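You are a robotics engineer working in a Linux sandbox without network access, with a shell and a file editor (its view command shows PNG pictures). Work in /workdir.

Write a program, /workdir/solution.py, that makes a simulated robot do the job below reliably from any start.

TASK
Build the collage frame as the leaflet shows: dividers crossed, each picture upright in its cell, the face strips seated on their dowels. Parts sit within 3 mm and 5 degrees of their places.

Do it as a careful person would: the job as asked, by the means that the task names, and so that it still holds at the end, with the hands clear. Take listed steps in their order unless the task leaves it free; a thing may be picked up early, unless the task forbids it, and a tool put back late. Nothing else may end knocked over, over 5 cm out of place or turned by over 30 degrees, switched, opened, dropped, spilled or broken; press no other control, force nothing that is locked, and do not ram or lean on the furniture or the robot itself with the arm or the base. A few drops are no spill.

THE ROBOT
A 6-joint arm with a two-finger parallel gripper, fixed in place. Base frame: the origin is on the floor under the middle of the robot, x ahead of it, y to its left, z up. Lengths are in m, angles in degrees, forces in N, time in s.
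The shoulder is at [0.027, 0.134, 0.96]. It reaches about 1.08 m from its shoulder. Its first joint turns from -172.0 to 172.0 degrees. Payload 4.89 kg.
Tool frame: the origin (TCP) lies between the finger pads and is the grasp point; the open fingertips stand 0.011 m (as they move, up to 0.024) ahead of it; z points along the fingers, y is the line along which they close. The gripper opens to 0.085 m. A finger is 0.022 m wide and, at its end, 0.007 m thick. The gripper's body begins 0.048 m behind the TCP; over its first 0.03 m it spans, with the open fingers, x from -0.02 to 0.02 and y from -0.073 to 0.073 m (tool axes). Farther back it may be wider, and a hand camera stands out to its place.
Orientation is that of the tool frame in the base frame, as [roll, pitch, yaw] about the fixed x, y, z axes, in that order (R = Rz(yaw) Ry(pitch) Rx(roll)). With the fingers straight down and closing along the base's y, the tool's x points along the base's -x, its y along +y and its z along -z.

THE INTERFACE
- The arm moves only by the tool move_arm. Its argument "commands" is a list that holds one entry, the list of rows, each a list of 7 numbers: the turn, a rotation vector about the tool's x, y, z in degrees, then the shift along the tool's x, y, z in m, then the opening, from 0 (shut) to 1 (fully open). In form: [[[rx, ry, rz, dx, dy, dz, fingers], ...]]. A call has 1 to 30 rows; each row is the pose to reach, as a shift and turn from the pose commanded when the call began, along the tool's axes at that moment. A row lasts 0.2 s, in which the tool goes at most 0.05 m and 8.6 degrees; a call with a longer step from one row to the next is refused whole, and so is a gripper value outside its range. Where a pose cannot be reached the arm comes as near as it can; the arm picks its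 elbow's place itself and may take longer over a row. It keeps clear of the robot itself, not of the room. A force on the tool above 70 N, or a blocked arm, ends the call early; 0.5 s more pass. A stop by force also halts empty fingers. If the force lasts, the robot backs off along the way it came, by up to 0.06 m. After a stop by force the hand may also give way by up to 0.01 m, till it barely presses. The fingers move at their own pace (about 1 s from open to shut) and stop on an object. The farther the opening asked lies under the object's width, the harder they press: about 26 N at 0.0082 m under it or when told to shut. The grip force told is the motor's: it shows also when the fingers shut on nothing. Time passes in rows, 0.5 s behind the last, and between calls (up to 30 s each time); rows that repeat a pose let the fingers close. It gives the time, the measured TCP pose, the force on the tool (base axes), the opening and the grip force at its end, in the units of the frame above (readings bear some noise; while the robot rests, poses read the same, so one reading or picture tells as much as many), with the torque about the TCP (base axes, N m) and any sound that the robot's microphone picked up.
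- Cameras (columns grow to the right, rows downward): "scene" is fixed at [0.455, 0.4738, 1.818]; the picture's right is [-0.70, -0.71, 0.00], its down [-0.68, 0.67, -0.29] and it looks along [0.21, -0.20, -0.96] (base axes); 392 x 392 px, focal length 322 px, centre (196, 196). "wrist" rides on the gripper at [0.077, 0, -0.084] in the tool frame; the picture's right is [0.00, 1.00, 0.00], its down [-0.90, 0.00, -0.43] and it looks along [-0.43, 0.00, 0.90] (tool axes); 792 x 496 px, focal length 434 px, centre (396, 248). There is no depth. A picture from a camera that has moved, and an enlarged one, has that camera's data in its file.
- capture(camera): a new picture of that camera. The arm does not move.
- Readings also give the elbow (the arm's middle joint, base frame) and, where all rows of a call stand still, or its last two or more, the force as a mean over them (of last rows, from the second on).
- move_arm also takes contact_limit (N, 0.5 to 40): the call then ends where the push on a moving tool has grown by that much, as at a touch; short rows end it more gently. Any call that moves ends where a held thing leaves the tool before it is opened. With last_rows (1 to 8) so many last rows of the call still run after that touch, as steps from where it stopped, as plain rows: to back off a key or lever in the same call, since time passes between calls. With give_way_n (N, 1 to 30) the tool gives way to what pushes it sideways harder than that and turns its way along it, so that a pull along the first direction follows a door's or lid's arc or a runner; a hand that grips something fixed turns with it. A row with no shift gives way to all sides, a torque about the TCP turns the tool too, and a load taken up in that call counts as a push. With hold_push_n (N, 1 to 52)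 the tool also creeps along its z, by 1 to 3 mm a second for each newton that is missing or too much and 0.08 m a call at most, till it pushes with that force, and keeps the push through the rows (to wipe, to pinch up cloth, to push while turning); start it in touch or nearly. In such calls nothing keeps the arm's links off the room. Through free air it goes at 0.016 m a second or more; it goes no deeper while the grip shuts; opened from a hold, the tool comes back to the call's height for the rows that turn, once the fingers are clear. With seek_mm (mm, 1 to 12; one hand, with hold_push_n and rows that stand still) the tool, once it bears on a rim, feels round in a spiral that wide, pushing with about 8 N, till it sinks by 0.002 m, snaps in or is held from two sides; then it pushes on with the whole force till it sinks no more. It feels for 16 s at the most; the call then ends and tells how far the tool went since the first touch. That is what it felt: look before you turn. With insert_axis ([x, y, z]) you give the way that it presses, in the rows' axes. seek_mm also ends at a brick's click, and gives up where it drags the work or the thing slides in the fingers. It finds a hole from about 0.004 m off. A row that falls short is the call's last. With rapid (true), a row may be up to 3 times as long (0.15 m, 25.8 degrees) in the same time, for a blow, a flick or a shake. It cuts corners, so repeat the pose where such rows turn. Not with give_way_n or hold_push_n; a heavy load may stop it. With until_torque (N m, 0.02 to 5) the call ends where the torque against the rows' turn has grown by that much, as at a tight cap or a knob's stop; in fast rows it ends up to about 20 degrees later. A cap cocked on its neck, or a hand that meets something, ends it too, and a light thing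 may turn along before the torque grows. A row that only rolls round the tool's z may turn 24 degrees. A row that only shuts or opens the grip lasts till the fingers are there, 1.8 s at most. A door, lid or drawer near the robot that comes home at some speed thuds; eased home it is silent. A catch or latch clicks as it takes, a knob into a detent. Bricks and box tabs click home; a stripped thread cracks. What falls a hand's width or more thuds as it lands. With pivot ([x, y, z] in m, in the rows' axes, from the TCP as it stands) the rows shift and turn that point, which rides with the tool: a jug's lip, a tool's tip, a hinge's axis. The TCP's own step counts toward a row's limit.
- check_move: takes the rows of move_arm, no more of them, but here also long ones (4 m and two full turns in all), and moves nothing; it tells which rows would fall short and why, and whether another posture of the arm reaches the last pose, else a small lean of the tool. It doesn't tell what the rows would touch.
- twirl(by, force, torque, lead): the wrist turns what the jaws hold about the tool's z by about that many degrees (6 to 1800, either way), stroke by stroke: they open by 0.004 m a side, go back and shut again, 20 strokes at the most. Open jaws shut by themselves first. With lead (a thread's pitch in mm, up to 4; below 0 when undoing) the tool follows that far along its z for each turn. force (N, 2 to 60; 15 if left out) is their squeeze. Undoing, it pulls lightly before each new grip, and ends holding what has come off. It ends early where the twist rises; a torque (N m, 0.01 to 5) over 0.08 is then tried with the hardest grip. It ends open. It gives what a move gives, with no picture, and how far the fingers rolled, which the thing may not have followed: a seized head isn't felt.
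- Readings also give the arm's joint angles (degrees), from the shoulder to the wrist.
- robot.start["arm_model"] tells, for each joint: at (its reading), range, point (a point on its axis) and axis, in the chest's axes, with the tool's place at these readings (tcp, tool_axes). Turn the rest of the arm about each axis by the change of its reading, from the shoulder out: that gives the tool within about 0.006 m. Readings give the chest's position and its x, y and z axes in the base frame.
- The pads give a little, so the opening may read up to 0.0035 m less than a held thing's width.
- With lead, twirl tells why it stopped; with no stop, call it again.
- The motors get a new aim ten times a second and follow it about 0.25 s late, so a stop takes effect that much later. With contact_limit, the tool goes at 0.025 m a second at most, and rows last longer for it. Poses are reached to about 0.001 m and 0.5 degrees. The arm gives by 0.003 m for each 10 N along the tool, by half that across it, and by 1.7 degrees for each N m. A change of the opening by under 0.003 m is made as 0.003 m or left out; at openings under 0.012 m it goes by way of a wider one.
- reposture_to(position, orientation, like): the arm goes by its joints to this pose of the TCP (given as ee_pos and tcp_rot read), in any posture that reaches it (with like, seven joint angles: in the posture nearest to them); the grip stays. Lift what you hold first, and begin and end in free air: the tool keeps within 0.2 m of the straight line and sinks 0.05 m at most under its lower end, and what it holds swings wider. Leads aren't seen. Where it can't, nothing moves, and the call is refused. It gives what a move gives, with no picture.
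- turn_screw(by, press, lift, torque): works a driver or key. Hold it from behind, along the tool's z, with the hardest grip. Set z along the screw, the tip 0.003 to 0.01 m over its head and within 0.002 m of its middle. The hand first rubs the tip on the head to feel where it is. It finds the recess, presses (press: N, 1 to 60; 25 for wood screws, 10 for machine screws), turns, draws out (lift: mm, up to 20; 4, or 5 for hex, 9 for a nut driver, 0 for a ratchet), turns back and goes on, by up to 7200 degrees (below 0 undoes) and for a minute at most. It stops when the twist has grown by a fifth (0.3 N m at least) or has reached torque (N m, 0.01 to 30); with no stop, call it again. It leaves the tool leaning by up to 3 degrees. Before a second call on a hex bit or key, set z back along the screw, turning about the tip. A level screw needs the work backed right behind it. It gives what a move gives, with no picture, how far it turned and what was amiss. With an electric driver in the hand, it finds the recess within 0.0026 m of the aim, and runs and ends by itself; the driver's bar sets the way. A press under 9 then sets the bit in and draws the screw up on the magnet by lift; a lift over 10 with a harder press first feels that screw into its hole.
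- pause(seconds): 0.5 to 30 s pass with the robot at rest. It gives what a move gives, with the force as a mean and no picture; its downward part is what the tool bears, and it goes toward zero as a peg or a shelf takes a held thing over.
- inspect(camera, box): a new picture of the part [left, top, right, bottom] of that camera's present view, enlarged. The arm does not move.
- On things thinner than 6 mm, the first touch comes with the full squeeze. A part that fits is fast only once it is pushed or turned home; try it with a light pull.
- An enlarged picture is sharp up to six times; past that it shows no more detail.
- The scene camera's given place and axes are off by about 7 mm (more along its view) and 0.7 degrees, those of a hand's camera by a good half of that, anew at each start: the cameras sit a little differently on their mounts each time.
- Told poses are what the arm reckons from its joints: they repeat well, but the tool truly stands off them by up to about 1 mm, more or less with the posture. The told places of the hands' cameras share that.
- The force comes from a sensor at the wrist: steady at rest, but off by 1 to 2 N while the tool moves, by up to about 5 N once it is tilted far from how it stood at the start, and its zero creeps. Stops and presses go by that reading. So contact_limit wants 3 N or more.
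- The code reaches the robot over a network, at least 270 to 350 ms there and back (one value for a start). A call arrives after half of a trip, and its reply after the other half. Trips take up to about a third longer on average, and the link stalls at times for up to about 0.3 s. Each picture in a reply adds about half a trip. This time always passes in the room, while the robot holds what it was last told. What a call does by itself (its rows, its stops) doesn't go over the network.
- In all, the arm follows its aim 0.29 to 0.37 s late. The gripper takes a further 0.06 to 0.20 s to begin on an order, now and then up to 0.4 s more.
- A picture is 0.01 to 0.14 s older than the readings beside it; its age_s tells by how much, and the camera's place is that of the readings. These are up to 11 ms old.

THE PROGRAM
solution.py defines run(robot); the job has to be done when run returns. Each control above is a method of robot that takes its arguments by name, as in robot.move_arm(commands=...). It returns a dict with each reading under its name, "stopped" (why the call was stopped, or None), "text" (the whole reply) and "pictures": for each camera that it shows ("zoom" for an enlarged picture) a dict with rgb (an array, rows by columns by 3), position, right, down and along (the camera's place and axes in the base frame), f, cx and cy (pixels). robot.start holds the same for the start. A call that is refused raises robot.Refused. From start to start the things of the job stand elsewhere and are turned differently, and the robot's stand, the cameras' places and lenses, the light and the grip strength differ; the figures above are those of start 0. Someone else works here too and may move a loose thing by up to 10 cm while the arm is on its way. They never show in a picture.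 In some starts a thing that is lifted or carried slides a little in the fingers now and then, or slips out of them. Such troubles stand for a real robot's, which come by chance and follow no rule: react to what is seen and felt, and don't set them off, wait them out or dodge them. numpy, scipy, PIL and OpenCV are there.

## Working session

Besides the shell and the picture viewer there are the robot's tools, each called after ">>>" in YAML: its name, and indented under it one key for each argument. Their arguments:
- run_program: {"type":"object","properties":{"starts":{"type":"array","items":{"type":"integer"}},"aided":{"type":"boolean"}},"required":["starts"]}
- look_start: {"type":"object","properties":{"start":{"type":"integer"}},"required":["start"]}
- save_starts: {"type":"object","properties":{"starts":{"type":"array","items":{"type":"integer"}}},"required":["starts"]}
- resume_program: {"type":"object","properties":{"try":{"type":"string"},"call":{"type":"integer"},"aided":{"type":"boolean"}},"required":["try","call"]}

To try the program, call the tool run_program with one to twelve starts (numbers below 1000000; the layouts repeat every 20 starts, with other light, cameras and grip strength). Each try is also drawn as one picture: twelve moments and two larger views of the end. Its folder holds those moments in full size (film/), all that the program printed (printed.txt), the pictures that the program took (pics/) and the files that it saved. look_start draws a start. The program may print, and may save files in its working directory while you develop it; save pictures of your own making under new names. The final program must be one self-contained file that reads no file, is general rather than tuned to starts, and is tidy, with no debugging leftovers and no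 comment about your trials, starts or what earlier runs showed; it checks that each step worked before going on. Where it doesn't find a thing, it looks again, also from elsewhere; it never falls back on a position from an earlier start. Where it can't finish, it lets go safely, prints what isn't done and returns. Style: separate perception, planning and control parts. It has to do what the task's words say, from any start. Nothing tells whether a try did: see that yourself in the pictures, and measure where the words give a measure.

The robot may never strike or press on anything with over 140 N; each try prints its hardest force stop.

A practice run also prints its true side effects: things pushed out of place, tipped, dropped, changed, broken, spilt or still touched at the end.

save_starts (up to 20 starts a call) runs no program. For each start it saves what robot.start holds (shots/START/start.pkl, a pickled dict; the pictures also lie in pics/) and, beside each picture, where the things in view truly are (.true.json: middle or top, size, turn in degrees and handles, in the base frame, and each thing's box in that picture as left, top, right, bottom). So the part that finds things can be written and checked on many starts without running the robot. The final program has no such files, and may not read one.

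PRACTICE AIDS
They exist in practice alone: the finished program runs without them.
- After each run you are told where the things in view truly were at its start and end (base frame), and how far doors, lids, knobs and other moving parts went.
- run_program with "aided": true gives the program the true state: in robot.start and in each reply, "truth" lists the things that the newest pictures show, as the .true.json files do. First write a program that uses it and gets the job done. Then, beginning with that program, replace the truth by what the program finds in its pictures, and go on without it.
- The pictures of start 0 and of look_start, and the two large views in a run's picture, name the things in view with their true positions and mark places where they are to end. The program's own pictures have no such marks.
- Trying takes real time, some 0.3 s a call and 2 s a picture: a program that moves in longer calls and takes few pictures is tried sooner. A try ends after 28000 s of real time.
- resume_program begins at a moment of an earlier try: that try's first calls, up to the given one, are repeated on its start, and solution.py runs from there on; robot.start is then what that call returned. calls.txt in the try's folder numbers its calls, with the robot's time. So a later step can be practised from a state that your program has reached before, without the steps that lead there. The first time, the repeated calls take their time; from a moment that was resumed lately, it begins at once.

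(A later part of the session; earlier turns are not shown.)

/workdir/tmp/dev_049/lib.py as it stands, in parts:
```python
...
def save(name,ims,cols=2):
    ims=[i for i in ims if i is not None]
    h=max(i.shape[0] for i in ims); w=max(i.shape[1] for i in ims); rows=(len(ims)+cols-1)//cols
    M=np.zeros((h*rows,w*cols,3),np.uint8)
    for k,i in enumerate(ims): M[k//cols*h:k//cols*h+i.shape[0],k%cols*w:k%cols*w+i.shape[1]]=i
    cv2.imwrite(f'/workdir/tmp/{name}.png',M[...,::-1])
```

View /workdir/tmp/ends_367_374.png

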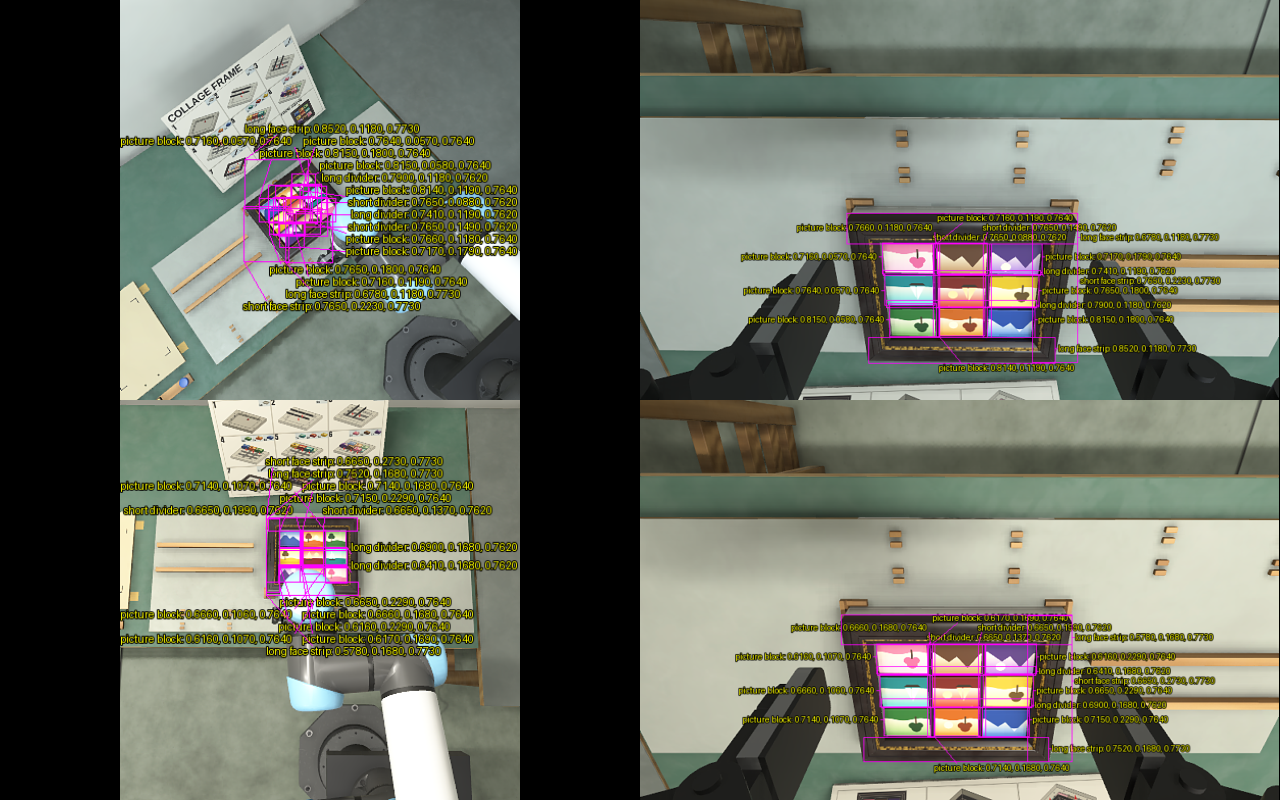

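>>> run_program:
  starts: [372,373,376,378,371,375,363]

```text
start 372: the program ran to its end; ended at 1533 s after 681 calls; force stops 0; side effects: none; picture: runs/051_start372/film.png
truly, at the start (base frame, m): long divider middle [0.525, 0.168, 0.756], turned -90.0 degrees; long divider middle [0.485, 0.168, 0.756], turned -90.0 degrees; short divider middle [0.687, 0.61, 0.742], turned -178.0 degrees; short divider middle [0.48, 0.448, 0.756], turned -90.0 degrees; picture block middle [0.63, -0.212, 0.758], turned -90.0 degrees; picture block middle [0.802, -0.104, 0.756], turned -117.0 degrees; picture block middle [0.609, -0.124, 0.758], turned 110.0 degrees; picture block middle [0.741, -0.001, 0.758], turned -63.0 degrees; picture block middle [0.506, -0.2, 0.758], turned 86.0 degrees; picture block middle [0.63, -0.022, 0.758], turned -90.0 degrees; picture block middle [0.453, -0.037, 0.755], turned -103.0 degrees; picture block middle [0.556, -0.023, 0.758], turned 145.0 degrees; picture block middle [0.699, -0.145, 0.758], turned -175.0 degrees; long face strip middle [0.665, 0.356, 0.764], turned 0.0 degrees; short face strip middle [0.665, 0.424, 0.764], turned 0.0 degrees; long face strip middle [0.665, 0.56, 0.764], turned 0.0 degrees
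truly, at the end (base frame, m): long divider middle [0.691, 0.168, 0.762], turned -90.0 degrees; long divider middle [0.641, 0.168, 0.762], turned -90.0 degrees; short divider middle [0.665, 0.199, 0.762], turned 180.0 degrees; short divider middle [0.666, 0.137, 0.762], turned 180.0 degrees; picture block middle [0.716, 0.229, 0.764], turned -90.0 degrees; picture block middle [0.715, 0.168, 0.764], turned -90.0 degrees; picture block middle [0.715, 0.107, 0.764], turned -90.0 degrees; picture block middle [0.665, 0.229, 0.764], turned -90.0 degrees; picture block middle [0.666, 0.169, 0.764], turned -90.0 degrees; picture block middle [0.665, 0.107, 0.764], turned -90.0 degrees; picture block middle [0.616, 0.229, 0.764], turned -90.0 degrees; picture block middle [0.616, 0.169, 0.764], turned -89.0 degrees; picture block middle [0.616, 0.106, 0.764], turned -91.0 degrees; long face strip middle [0.752, 0.168, 0.773], turned 90.0 degrees; short face strip middle [0.665, 0.063, 0.773], turned 0.0 degrees; long face strip middle [0.579, 0.168, 0.773], turned -90.0 degrees
long divider: the part slipped out of the fingers
red picture: the part slipped out of the fingers
pink picture: the pink picture has moved
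The frame is built.

start 373: the program ran to its end; ended at 1308 s after 594 calls; force stops 0; side effects: none; picture: runs/051_start373/film.png
truly, at the start (base frame, m): long divider middle [0.584, 0.171, 0.756], turned -103.0 degrees; long divider middle [0.624, -0.02, 0.756], turned 0.0 degrees; short divider middle [0.551, 0.46, 0.747], turned 89.0 degrees; short divider middle [0.58, 0.448, 0.756], turned -90.0 degrees; picture block middle [0.579, -0.169, 0.758], turned 85.0 degrees; picture block middle [0.783, -0.061, 0.758], turned 0.0 degrees; picture block middle [0.658, -0.106, 0.758], turned -36.0 degrees; picture block middle [0.889, -0.196, 0.758], turned -163.0 degrees; picture block middle [0.568, -0.249, 0.758], turned 156.0 degrees; picture block middle [0.574, -0.084, 0.758], turned 93.0 degrees; picture block middle [0.79, -0.137, 0.758], turned -146.0 degrees; picture block middle [0.901, -0.098, 0.757], turned 137.0 degrees; picture block middle [0.826, -0.271, 0.756], turned -169.0 degrees; long face strip middle [0.765, 0.356, 0.764], turned 0.0 degrees; short face strip middle [0.765, 0.424, 0.764], turned 0.0 degrees; long face strip middle [0.787, 0.579, 0.764], turned -171.0 degrees
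truly, at the end (base frame, m): long divider middle [0.791, 0.168, 0.762], turned -90.0 degrees; long divider middle [0.742, 0.168, 0.762], turned 90.0 degrees; short divider middle [0.766, 0.199, 0.762], turned 0.0 degrees; short divider middle [0.766, 0.137, 0.762], turned -180.0 degrees; picture block middle [0.815, 0.23, 0.764], turned -90.0 degrees; picture block middle [0.815, 0.168, 0.764], turned -90.0 degrees; picture block middle [0.815, 0.107, 0.764], turned -90.0 degrees; picture block middle [0.766, 0.23, 0.764], turned -90.0 degrees; picture block middle [0.767, 0.168, 0.764], turned -89.0 degrees; picture block middle [0.766, 0.107, 0.764], turned -89.0 degrees; picture block middle [0.717, 0.23, 0.764], turned -90.0 degrees; picture block middle [0.717, 0.167, 0.764], turned -90.0 degrees; picture block middle [0.718, 0.107, 0.764], turned -90.0 degrees; long face strip middle [0.853, 0.168, 0.773], turned 90.0 degrees; short face strip middle [0.766, 0.063, 0.773], turned 0.0 degrees; long face strip middle [0.679, 0.168, 0.773], turned -90.0 degrees
The frame is built.

start 376: the program ran to its end; ended at 1508 s after 665 calls; force stops 0; side effects: none; picture: runs/051_start376/film.png
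truly, at the start (base frame, m): long divider middle [0.575, 0.218, 0.756], turned -90.0 degrees; long divider middle [0.494, 0.256, 0.746], turned 77.0 degrees; short divider middle [0.565, 0.498, 0.756], turned -90.0 degrees; short divider middle [0.5, 0.435, 0.748], turned 70.0 degrees; picture block middle [0.6, -0.08, 0.758], turned -31.0 degrees; picture block middle [0.82, 0.02, 0.758], turned -3.0 degrees; picture block middle [0.857, -0.058, 0.756], turned -123.0 degrees; picture block middle [0.7, -0.218, 0.757], turned 109.0 degrees; picture block middle [0.508, -0.034, 0.756], turned -62.0 degrees; picture block middle [0.735, 0.052, 0.758], turned -166.0 degrees; picture block middle [0.686, -0.082, 0.758], turned 80.0 degrees; picture block middle [0.505, 0.068, 0.756], turned 100.0 degrees; picture block middle [0.776, -0.165, 0.758], turned -76.0 degrees; long face strip middle [0.715, 0.406, 0.764], turned 0.0 degrees; short face strip middle [0.715, 0.474, 0.764], turned 0.0 degrees; long face strip middle [0.64, 0.628, 0.764], turned 10.0 degrees
truly, at the end (base frame, m): long divider middle [0.74, 0.218, 0.762], turned -90.0 degrees; long divider middle [0.691, 0.218, 0.762], turned 90.0 degrees; short divider middle [0.715, 0.187, 0.762], turned 180.0 degrees; short divider middle [0.715, 0.249, 0.762], turned 0.0 degrees; picture block middle [0.764, 0.28, 0.764], turned -89.0 degrees; picture block middle [0.764, 0.218, 0.764], turned -90.0 degrees; picture block middle [0.764, 0.157, 0.764], turned -90.0 degrees; picture block middle [0.715, 0.28, 0.764], turned -90.0 degrees; picture block middle [0.715, 0.217, 0.764], turned -90.0 degrees; picture block middle [0.715, 0.157, 0.764], turned -90.0 degrees; picture block middle [0.666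, 0.28, 0.764], turned -90.0 degrees; picture block middle [0.665, 0.219, 0.764], turned -90.0 degrees; picture block middle [0.665, 0.156, 0.764], turned -90.0 degrees; long face strip middle [0.802, 0.219, 0.773], turned 90.0 degrees; short face strip middle [0.715, 0.113, 0.773], turned 0.0 degrees; long face strip middle [0.628, 0.218, 0.773], turned -90.0 degrees
long divider: the part slipped out of the fingers
red picture: the part slipped out of the fingers
The frame is built.

start 378: the program ran to its end; ended at 1321 s after 585 calls; force stops 0; side effects: none; picture: runs/051_start378/film.png
truly, at the start (base frame, m): long divider middle [0.575, 0.218, 0.756], turned -90.0 degrees; long divider middle [0.498, 0.115, 0.742], turned 96.0 degrees; short divider middle [0.565, 0.498, 0.756], turned -90.0 degrees; short divider middle [0.521, 0.328, 0.756], turned -119.0 degrees; picture block middle [0.695, -0.177, 0.758], turned 88.0 degrees; picture block middle [0.774, 0.05, 0.758], turned -7.0 degrees; picture block middle [0.611, -0.063, 0.758], turned 62.0 degrees; picture block middle [0.857, -0.04, 0.756], turned -61.0 degrees; picture block middle [0.519, -0.178, 0.758], turned -93.0 degrees; picture block middle [0.531, -0.07, 0.758], turned -14.0 degrees; picture block middle [0.761, -0.102, 0.758], turned -173.0 degrees; picture block middle [0.627, 0.022, 0.758], turned -179.0 degrees; picture block middle [0.851, -0.149, 0.757], turned -144.0 degrees; long face strip middle [0.715, 0.406, 0.764], turned 0.0 degrees; short face strip middle [0.715, 0.474, 0.764], turned 0.0 degrees; long face strip middle [0.79, 0.664, 0.76], turned -153.0 degrees
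truly, at the end (base frame, m): long divider middle [0.74, 0.219, 0.762], turned -90.0 degrees; long divider middle [0.69, 0.219, 0.762], turned 90.0 degrees; short divider middle [0.715, 0.249, 0.762], turned -180.0 degrees; short divider middle [0.715, 0.188, 0.762], turned -180.0 degrees; picture block middle [0.765, 0.28, 0.764], turned -90.0 degrees; picture block middle [0.764, 0.218, 0.764], turned -90.0 degrees; picture block middle [0.764, 0.157, 0.764], turned -90.0 degrees; picture block middle [0.714, 0.279, 0.764], turned -90.0 degrees; picture block middle [0.715, 0.219, 0.764], turned -89.0 degrees; picture block middle [0.715, 0.157, 0.764], turned -90.0 degrees; picture block middle [0.666, 0.28, 0.764], turned -90.0 degrees; picture block middle [0.666, 0.218, 0.764], turned -90.0 degrees; picture block middle [0.666, 0.157, 0.764], turned -90.0 degrees; long face strip middle [0.802, 0.219, 0.773], turned 90.0 degrees; short face strip middle [0.715, 0.113, 0.773], turned 0.0 degrees; long face strip middle [0.627, 0.218, 0.773], turned -90.0 degrees
long face strip: the long face strip did not go in
The frame is built.

start 371: the program ran to its end; ended at 1398 s after 610 calls; force stops 0; side effects: none; picture: runs/051_start371/film.png
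truly, at the start (base frame, m): long divider middle [0.758, 0.362, 0.756], turned -175.0 degrees; long divider middle [0.56, 0.314, 0.756], turned 91.0 degrees; short divider middle [0.565, 0.498, 0.756], turned -90.0 degrees; short divider middle [0.53, 0.498, 0.756], turned -90.0 degrees; picture block middle [0.86, -0.106, 0.755], turned -11.0 degrees; picture block middle [0.765, -0.095, 0.758], turned -64.0 degrees; picture block middle [0.535, -0.227, 0.755], turned 102.0 degrees; picture block middle [0.765, -0.202, 0.758], turned 45.0 degrees; picture block middle [0.656, -0.224, 0.755], turned -4.0 degrees; picture block middle [0.601, -0.08, 0.758], turned -2.0 degrees; picture block middle [0.685, 0.019, 0.758], turned -168.0 degrees; picture block middle [0.506, 0.061, 0.756], turned 179.0 degrees; picture block middle [0.518, -0.016, 0.758], turned -143.0 degrees; long face strip middle [0.715, 0.406, 0.764], turned 0.0 degrees; short face strip middle [0.715, 0.474, 0.764], turned 0.0 degrees; long face strip middle [0.681, 0.691, 0.753], turned 0.0 degrees
truly, at the end (base frame, m): long divider middle [0.74, 0.218, 0.762], turned 90.0 degrees; long divider middle [0.69, 0.218, 0.762], turned 90.0 degrees; short divider middle [0.715, 0.187, 0.762], turned 180.0 degrees; short divider middle [0.715, 0.249, 0.762], turned 180.0 degrees; picture block middle [0.764, 0.279, 0.764], turned -90.0 degrees; picture block middle [0.764, 0.218, 0.764], turned -90.0 degrees; picture block middle [0.764, 0.157, 0.764], turned -90.0 degrees; picture block middle [0.716, 0.279, 0.764], turned -90.0 degrees; picture block middle [0.715, 0.218, 0.764], turned -90.0 degrees; picture block middle [0.715, 0.156, 0.764], turned -90.0 degrees; picture block middle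 [0.665, 0.28, 0.764], turned -90.0 degrees; picture block middle [0.665, 0.218, 0.764], turned -90.0 degrees; picture block middle [0.666, 0.157, 0.764], turned -90.0 degrees; long face strip middle [0.802, 0.218, 0.773], turned 90.0 degrees; short face strip middle [0.715, 0.113, 0.773], turned 0.0 degrees; long face strip middle [0.628, 0.218, 0.773], turned -90.0 degrees
red picture: the red picture has moved
The frame is built.

start 375: the program ran to its end; ended at 1465 s after 647 calls; force stops 0; side effects: none; picture: runs/051_start375/film.png
truly, at the start (base frame, m): long divider middle [0.625, 0.268, 0.756], turned -90.0 degrees; long divider middle [0.585, 0.268, 0.756], turned -90.0 degrees; short divider middle [0.615, 0.548, 0.756], turned -90.0 degrees; short divider middle [0.58, 0.548, 0.756], turned -90.0 degrees; picture block middle [0.568, -0.02, 0.758], turned 10.0 degrees; picture block middle [0.82, 0.078, 0.758], turned -90.0 degrees; picture block middle [0.731, 0.033, 0.758], turned 87.0 degrees; picture block middle [0.626, -0.171, 0.756], turned -92.0 degrees; picture block middle [0.911, 0.013, 0.755], turned -116.0 degrees; picture block middle [0.904, -0.109, 0.756], turned 92.0 degrees; picture block middle [0.803, -0.004, 0.758], turned 54.0 degrees; picture block middle [0.705, -0.147, 0.758], turned -36.0 degrees; picture block middle [0.573, 0.095, 0.758], turned -101.0 degrees; long face strip middle [0.765, 0.456, 0.764], turned 0.0 degrees; short face strip middle [0.765, 0.524, 0.764], turned 0.0 degrees; long face strip middle [0.82, 0.702, 0.756], turned -21.0 degrees
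truly, at the end (base frame, m): long divider middle [0.79, 0.268, 0.762], turned -90.0 degrees; long divider middle [0.74, 0.268, 0.762], turned -90.0 degrees; short divider middle [0.765, 0.238, 0.762], turned -180.0 degrees; short divider middle [0.765, 0.299, 0.762], turned 180.0 degrees; picture block middle [0.815, 0.329, 0.764], turned -90.0 degrees; picture block middle [0.814, 0.268, 0.764], turned -90.0 degrees; picture block middle [0.814, 0.208, 0.764], turned -90.0 degrees; picture block middle [0.765, 0.33, 0.764], turned -90.0 degrees; picture block middle [0.765, 0.268, 0.764], turned -90.0 degrees; picture block middle [0.765, 0.206, 0.764], turned -90.0 degrees; picture block middle [0.715, 0.329, 0.764], turned -90.0 degrees; picture block middle [0.716, 0.268, 0.764], turned -90.0 degrees; picture block middle [0.716, 0.207, 0.764], turned -90.0 degrees; long face strip middle [0.852, 0.268, 0.773], turned 90.0 degrees; short face strip middle [0.765, 0.163, 0.773], turned 0.0 degrees; long face strip middle [0.678, 0.269, 0.773], turned -90.0 degrees
orange picture: the part slipped out of the fingers
green picture: the green picture is not seated
pink picture: the part slipped out of the fingers
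short face strip: the part slipped out of the fingers
long face strip: the part slipped out of the fingers
The frame is built.

start 363: the program ran to its end; ended at 1368 s after 606 calls; force stops 0; side effects: none; picture: runs/051_start363/film.png
truly, at the start (base frame, m): long divider middle [0.475, 0.068, 0.756], turned -90.0 degrees; long divider middle [0.435, 0.068, 0.756], turned -90.0 degrees; short divider middle [0.465, 0.348, 0.756], turned -90.0 degrees; short divider middle [0.433, 0.453, 0.756], turned -95.0 degrees; picture block middle [0.739, -0.23, 0.758], turned 68.0 degrees; picture block middle [0.728, -0.132, 0.758], turned -66.0 degrees; picture block middle [0.468, -0.07, 0.758], turned -11.0 degrees; picture block middle [0.621, -0.306, 0.758], turned -171.0 degrees; picture block middle [0.408, -0.147, 0.756], turned 173.0 degrees; picture block middle [0.553, -0.105, 0.758], turned 102.0 degrees; picture block middle [0.708, -0.316, 0.758], turned 36.0 degrees; picture block middle [0.407, -0.279, 0.756], turned -173.0 degrees; picture block middle [0.58, -0.217, 0.758], turned -90.0 degrees; long face strip middle [0.615, 0.256, 0.764], turned 0.0 degrees; short face strip middle [0.615, 0.324, 0.764], turned 0.0 degrees; long face strip middle [0.669, 0.522, 0.755], turned 177.0 degrees
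truly, at the end (base frame, m): long divider middle [0.64, 0.068, 0.762], turned -90.0 degrees; long divider middle [0.591, 0.068, 0.762], turned -90.0 degrees; short divider middle [0.615, 0.037, 0.762], turned -180.0 degrees; short divider middle [0.615, 0.099, 0.762], turned -180.0 degrees; picture block middle [0.664, 0.13, 0.764], turned -90.0 degrees; picture block middle [0.665, 0.068, 0.764], turned -90.0 degrees; picture block middle [0.664, 0.007, 0.764], turned -90.0 degrees; picture block middle [0.615, 0.129, 0.764], turned -90.0 degrees; picture block middle [0.615, 0.069, 0.764], turned -90.0 degrees; picture block middle [0.615, 0.007, 0.764], turned -90.0 degrees; picture block middle [0.566, 0.129, 0.764], turned -90.0 degrees; picture block middle [0.567, 0.068, 0.764], turned -90.0 degrees; picture block middle [0.566, 0.007, 0.764], turned -91.0 degrees; long face strip middle [0.702, 0.068, 0.773], turned 90.0 degrees; short face strip middle [0.615, -0.037, 0.773], turned 0.0 degrees; long face strip middle [0.528, 0.068, 0.773], turned -90.0 degrees
green picture: the part slipped out of the fingers
The frame is built.
```

```bash
cd /workdir && cmp solution.py tmp/solution_final_d.py && for d in runs/05[01]_start*; do cmp -s solution.py $d/solution.py && echo -n "same "; echo "$(basename $d) slips=$(grep -c slipped $d/printed.txt) notin=$(grep -c -E 'did not go in|not seated' $d/printed.txt) moved=$(grep -c 'has moved' $d/printed.txt) | $(tail -1 $d/printed.txt)"; done; grep -n -i -E "open\(|pickle|truth|debug|TODO|trial|start [0-9]|/workdir" solution.py; python3 - <<'EOF'
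from PIL import Image, ImageDraw
S=(372,373,376,378,371,375,363)
M=Image.new('RGB',(3*520,3*340))
for k,s in enumerate(S):
    i=Image.open(f'/workdir/runs/051_start{s}/film.png').convert('RGB').crop((800,770,1120,980)).resize((520,340),Image.LANCZOS)
    ImageDraw.Draw(i).text((5,5),str(s),fill=(255,0,0)); M.paste(i,(k%3*520,k//3*340))
M.save('/workdir/tmp/ends_051.png')
EOF
```

```text
same 050_start352 slips=2 notin=0 moved=0 | The frame is built.
same 050_start362 slips=2 notin=0 moved=1 | The frame is built.
same 050_start366 slips=1 notin=0 moved=0 | The frame is built.
same 050_start367 slips=1 notin=0 moved=1 | The frame is built.
same 050_start369 slips=4 notin=1 moved=0 | The frame is built.
same 050_start374 slips=2 notin=0 moved=0 | The frame is built.
same 050_start377 slips=0 notin=0 moved=0 | The frame is built.
same 051_start363 slips=1 notin=0 moved=0 | The frame is built.
same 051_start371 slips=0 notin=0 moved=1 | The frame is built.
same 051_start372 slips=2 notin=0 moved=1 | The frame is built.
same 051_start373 slips=0 notin=0 moved=0 | The frame is built.
same 051_start375 slips=4 notin=1 moved=0 | The frame is built.
same 051_start376 slips=2 notin=0 moved=0 | The frame is built.
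same 051_start378 slips=0 notin=1 moved=0 | The frame is built.
```

View /workdir/tmp/ends_051.png

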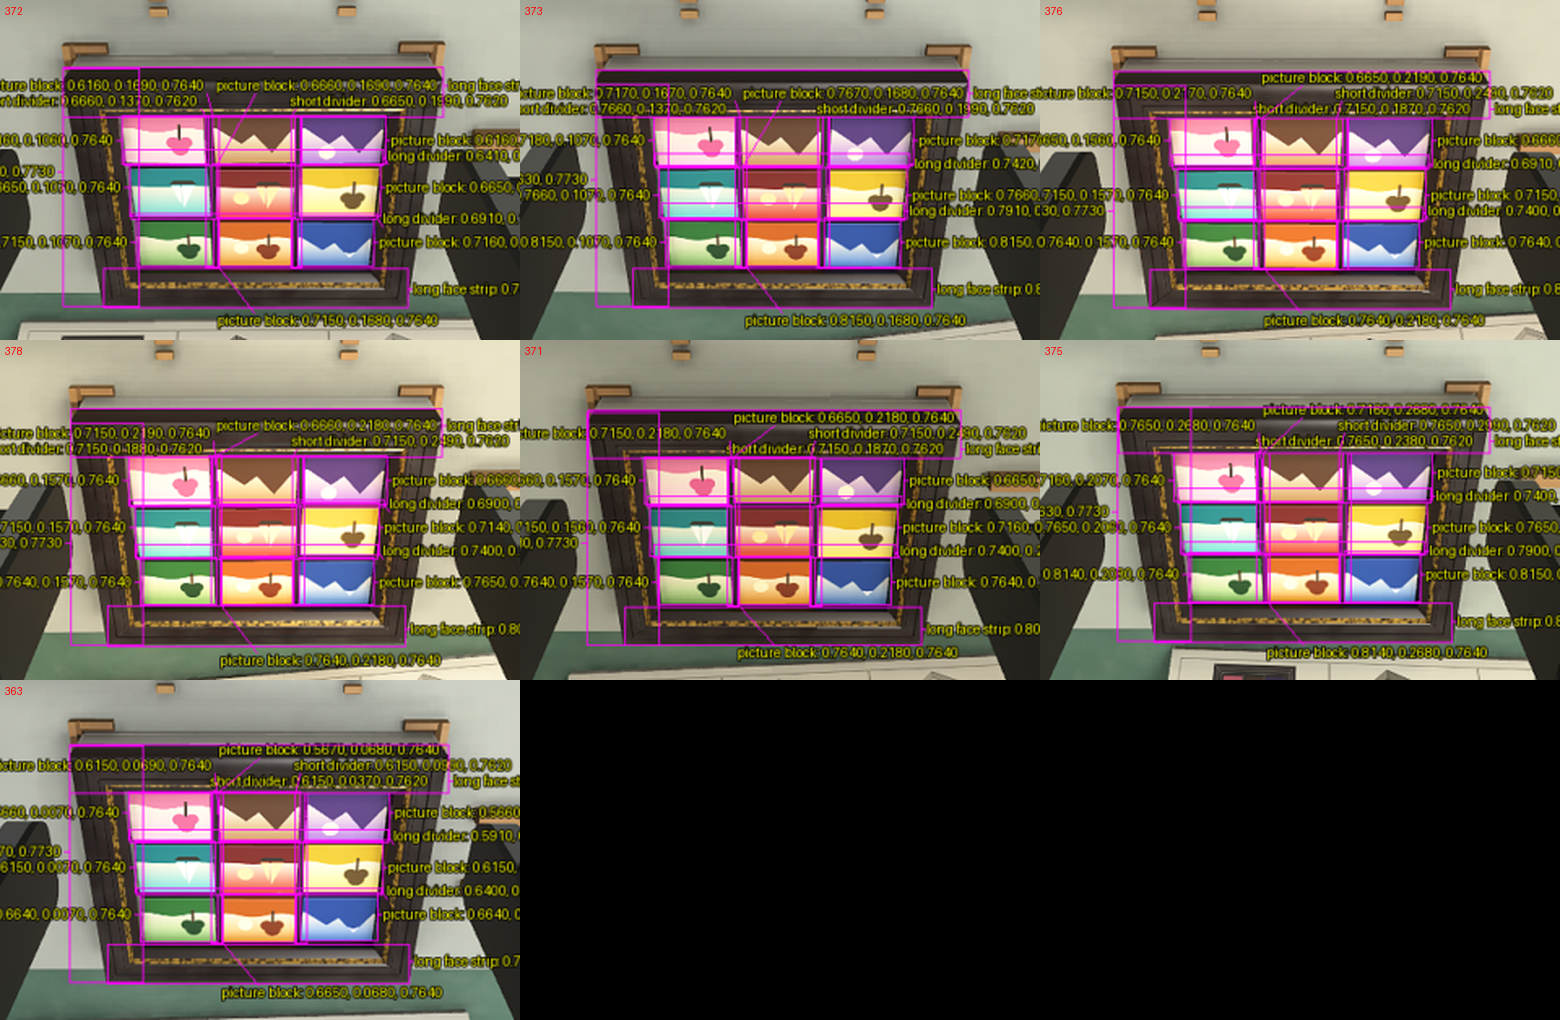

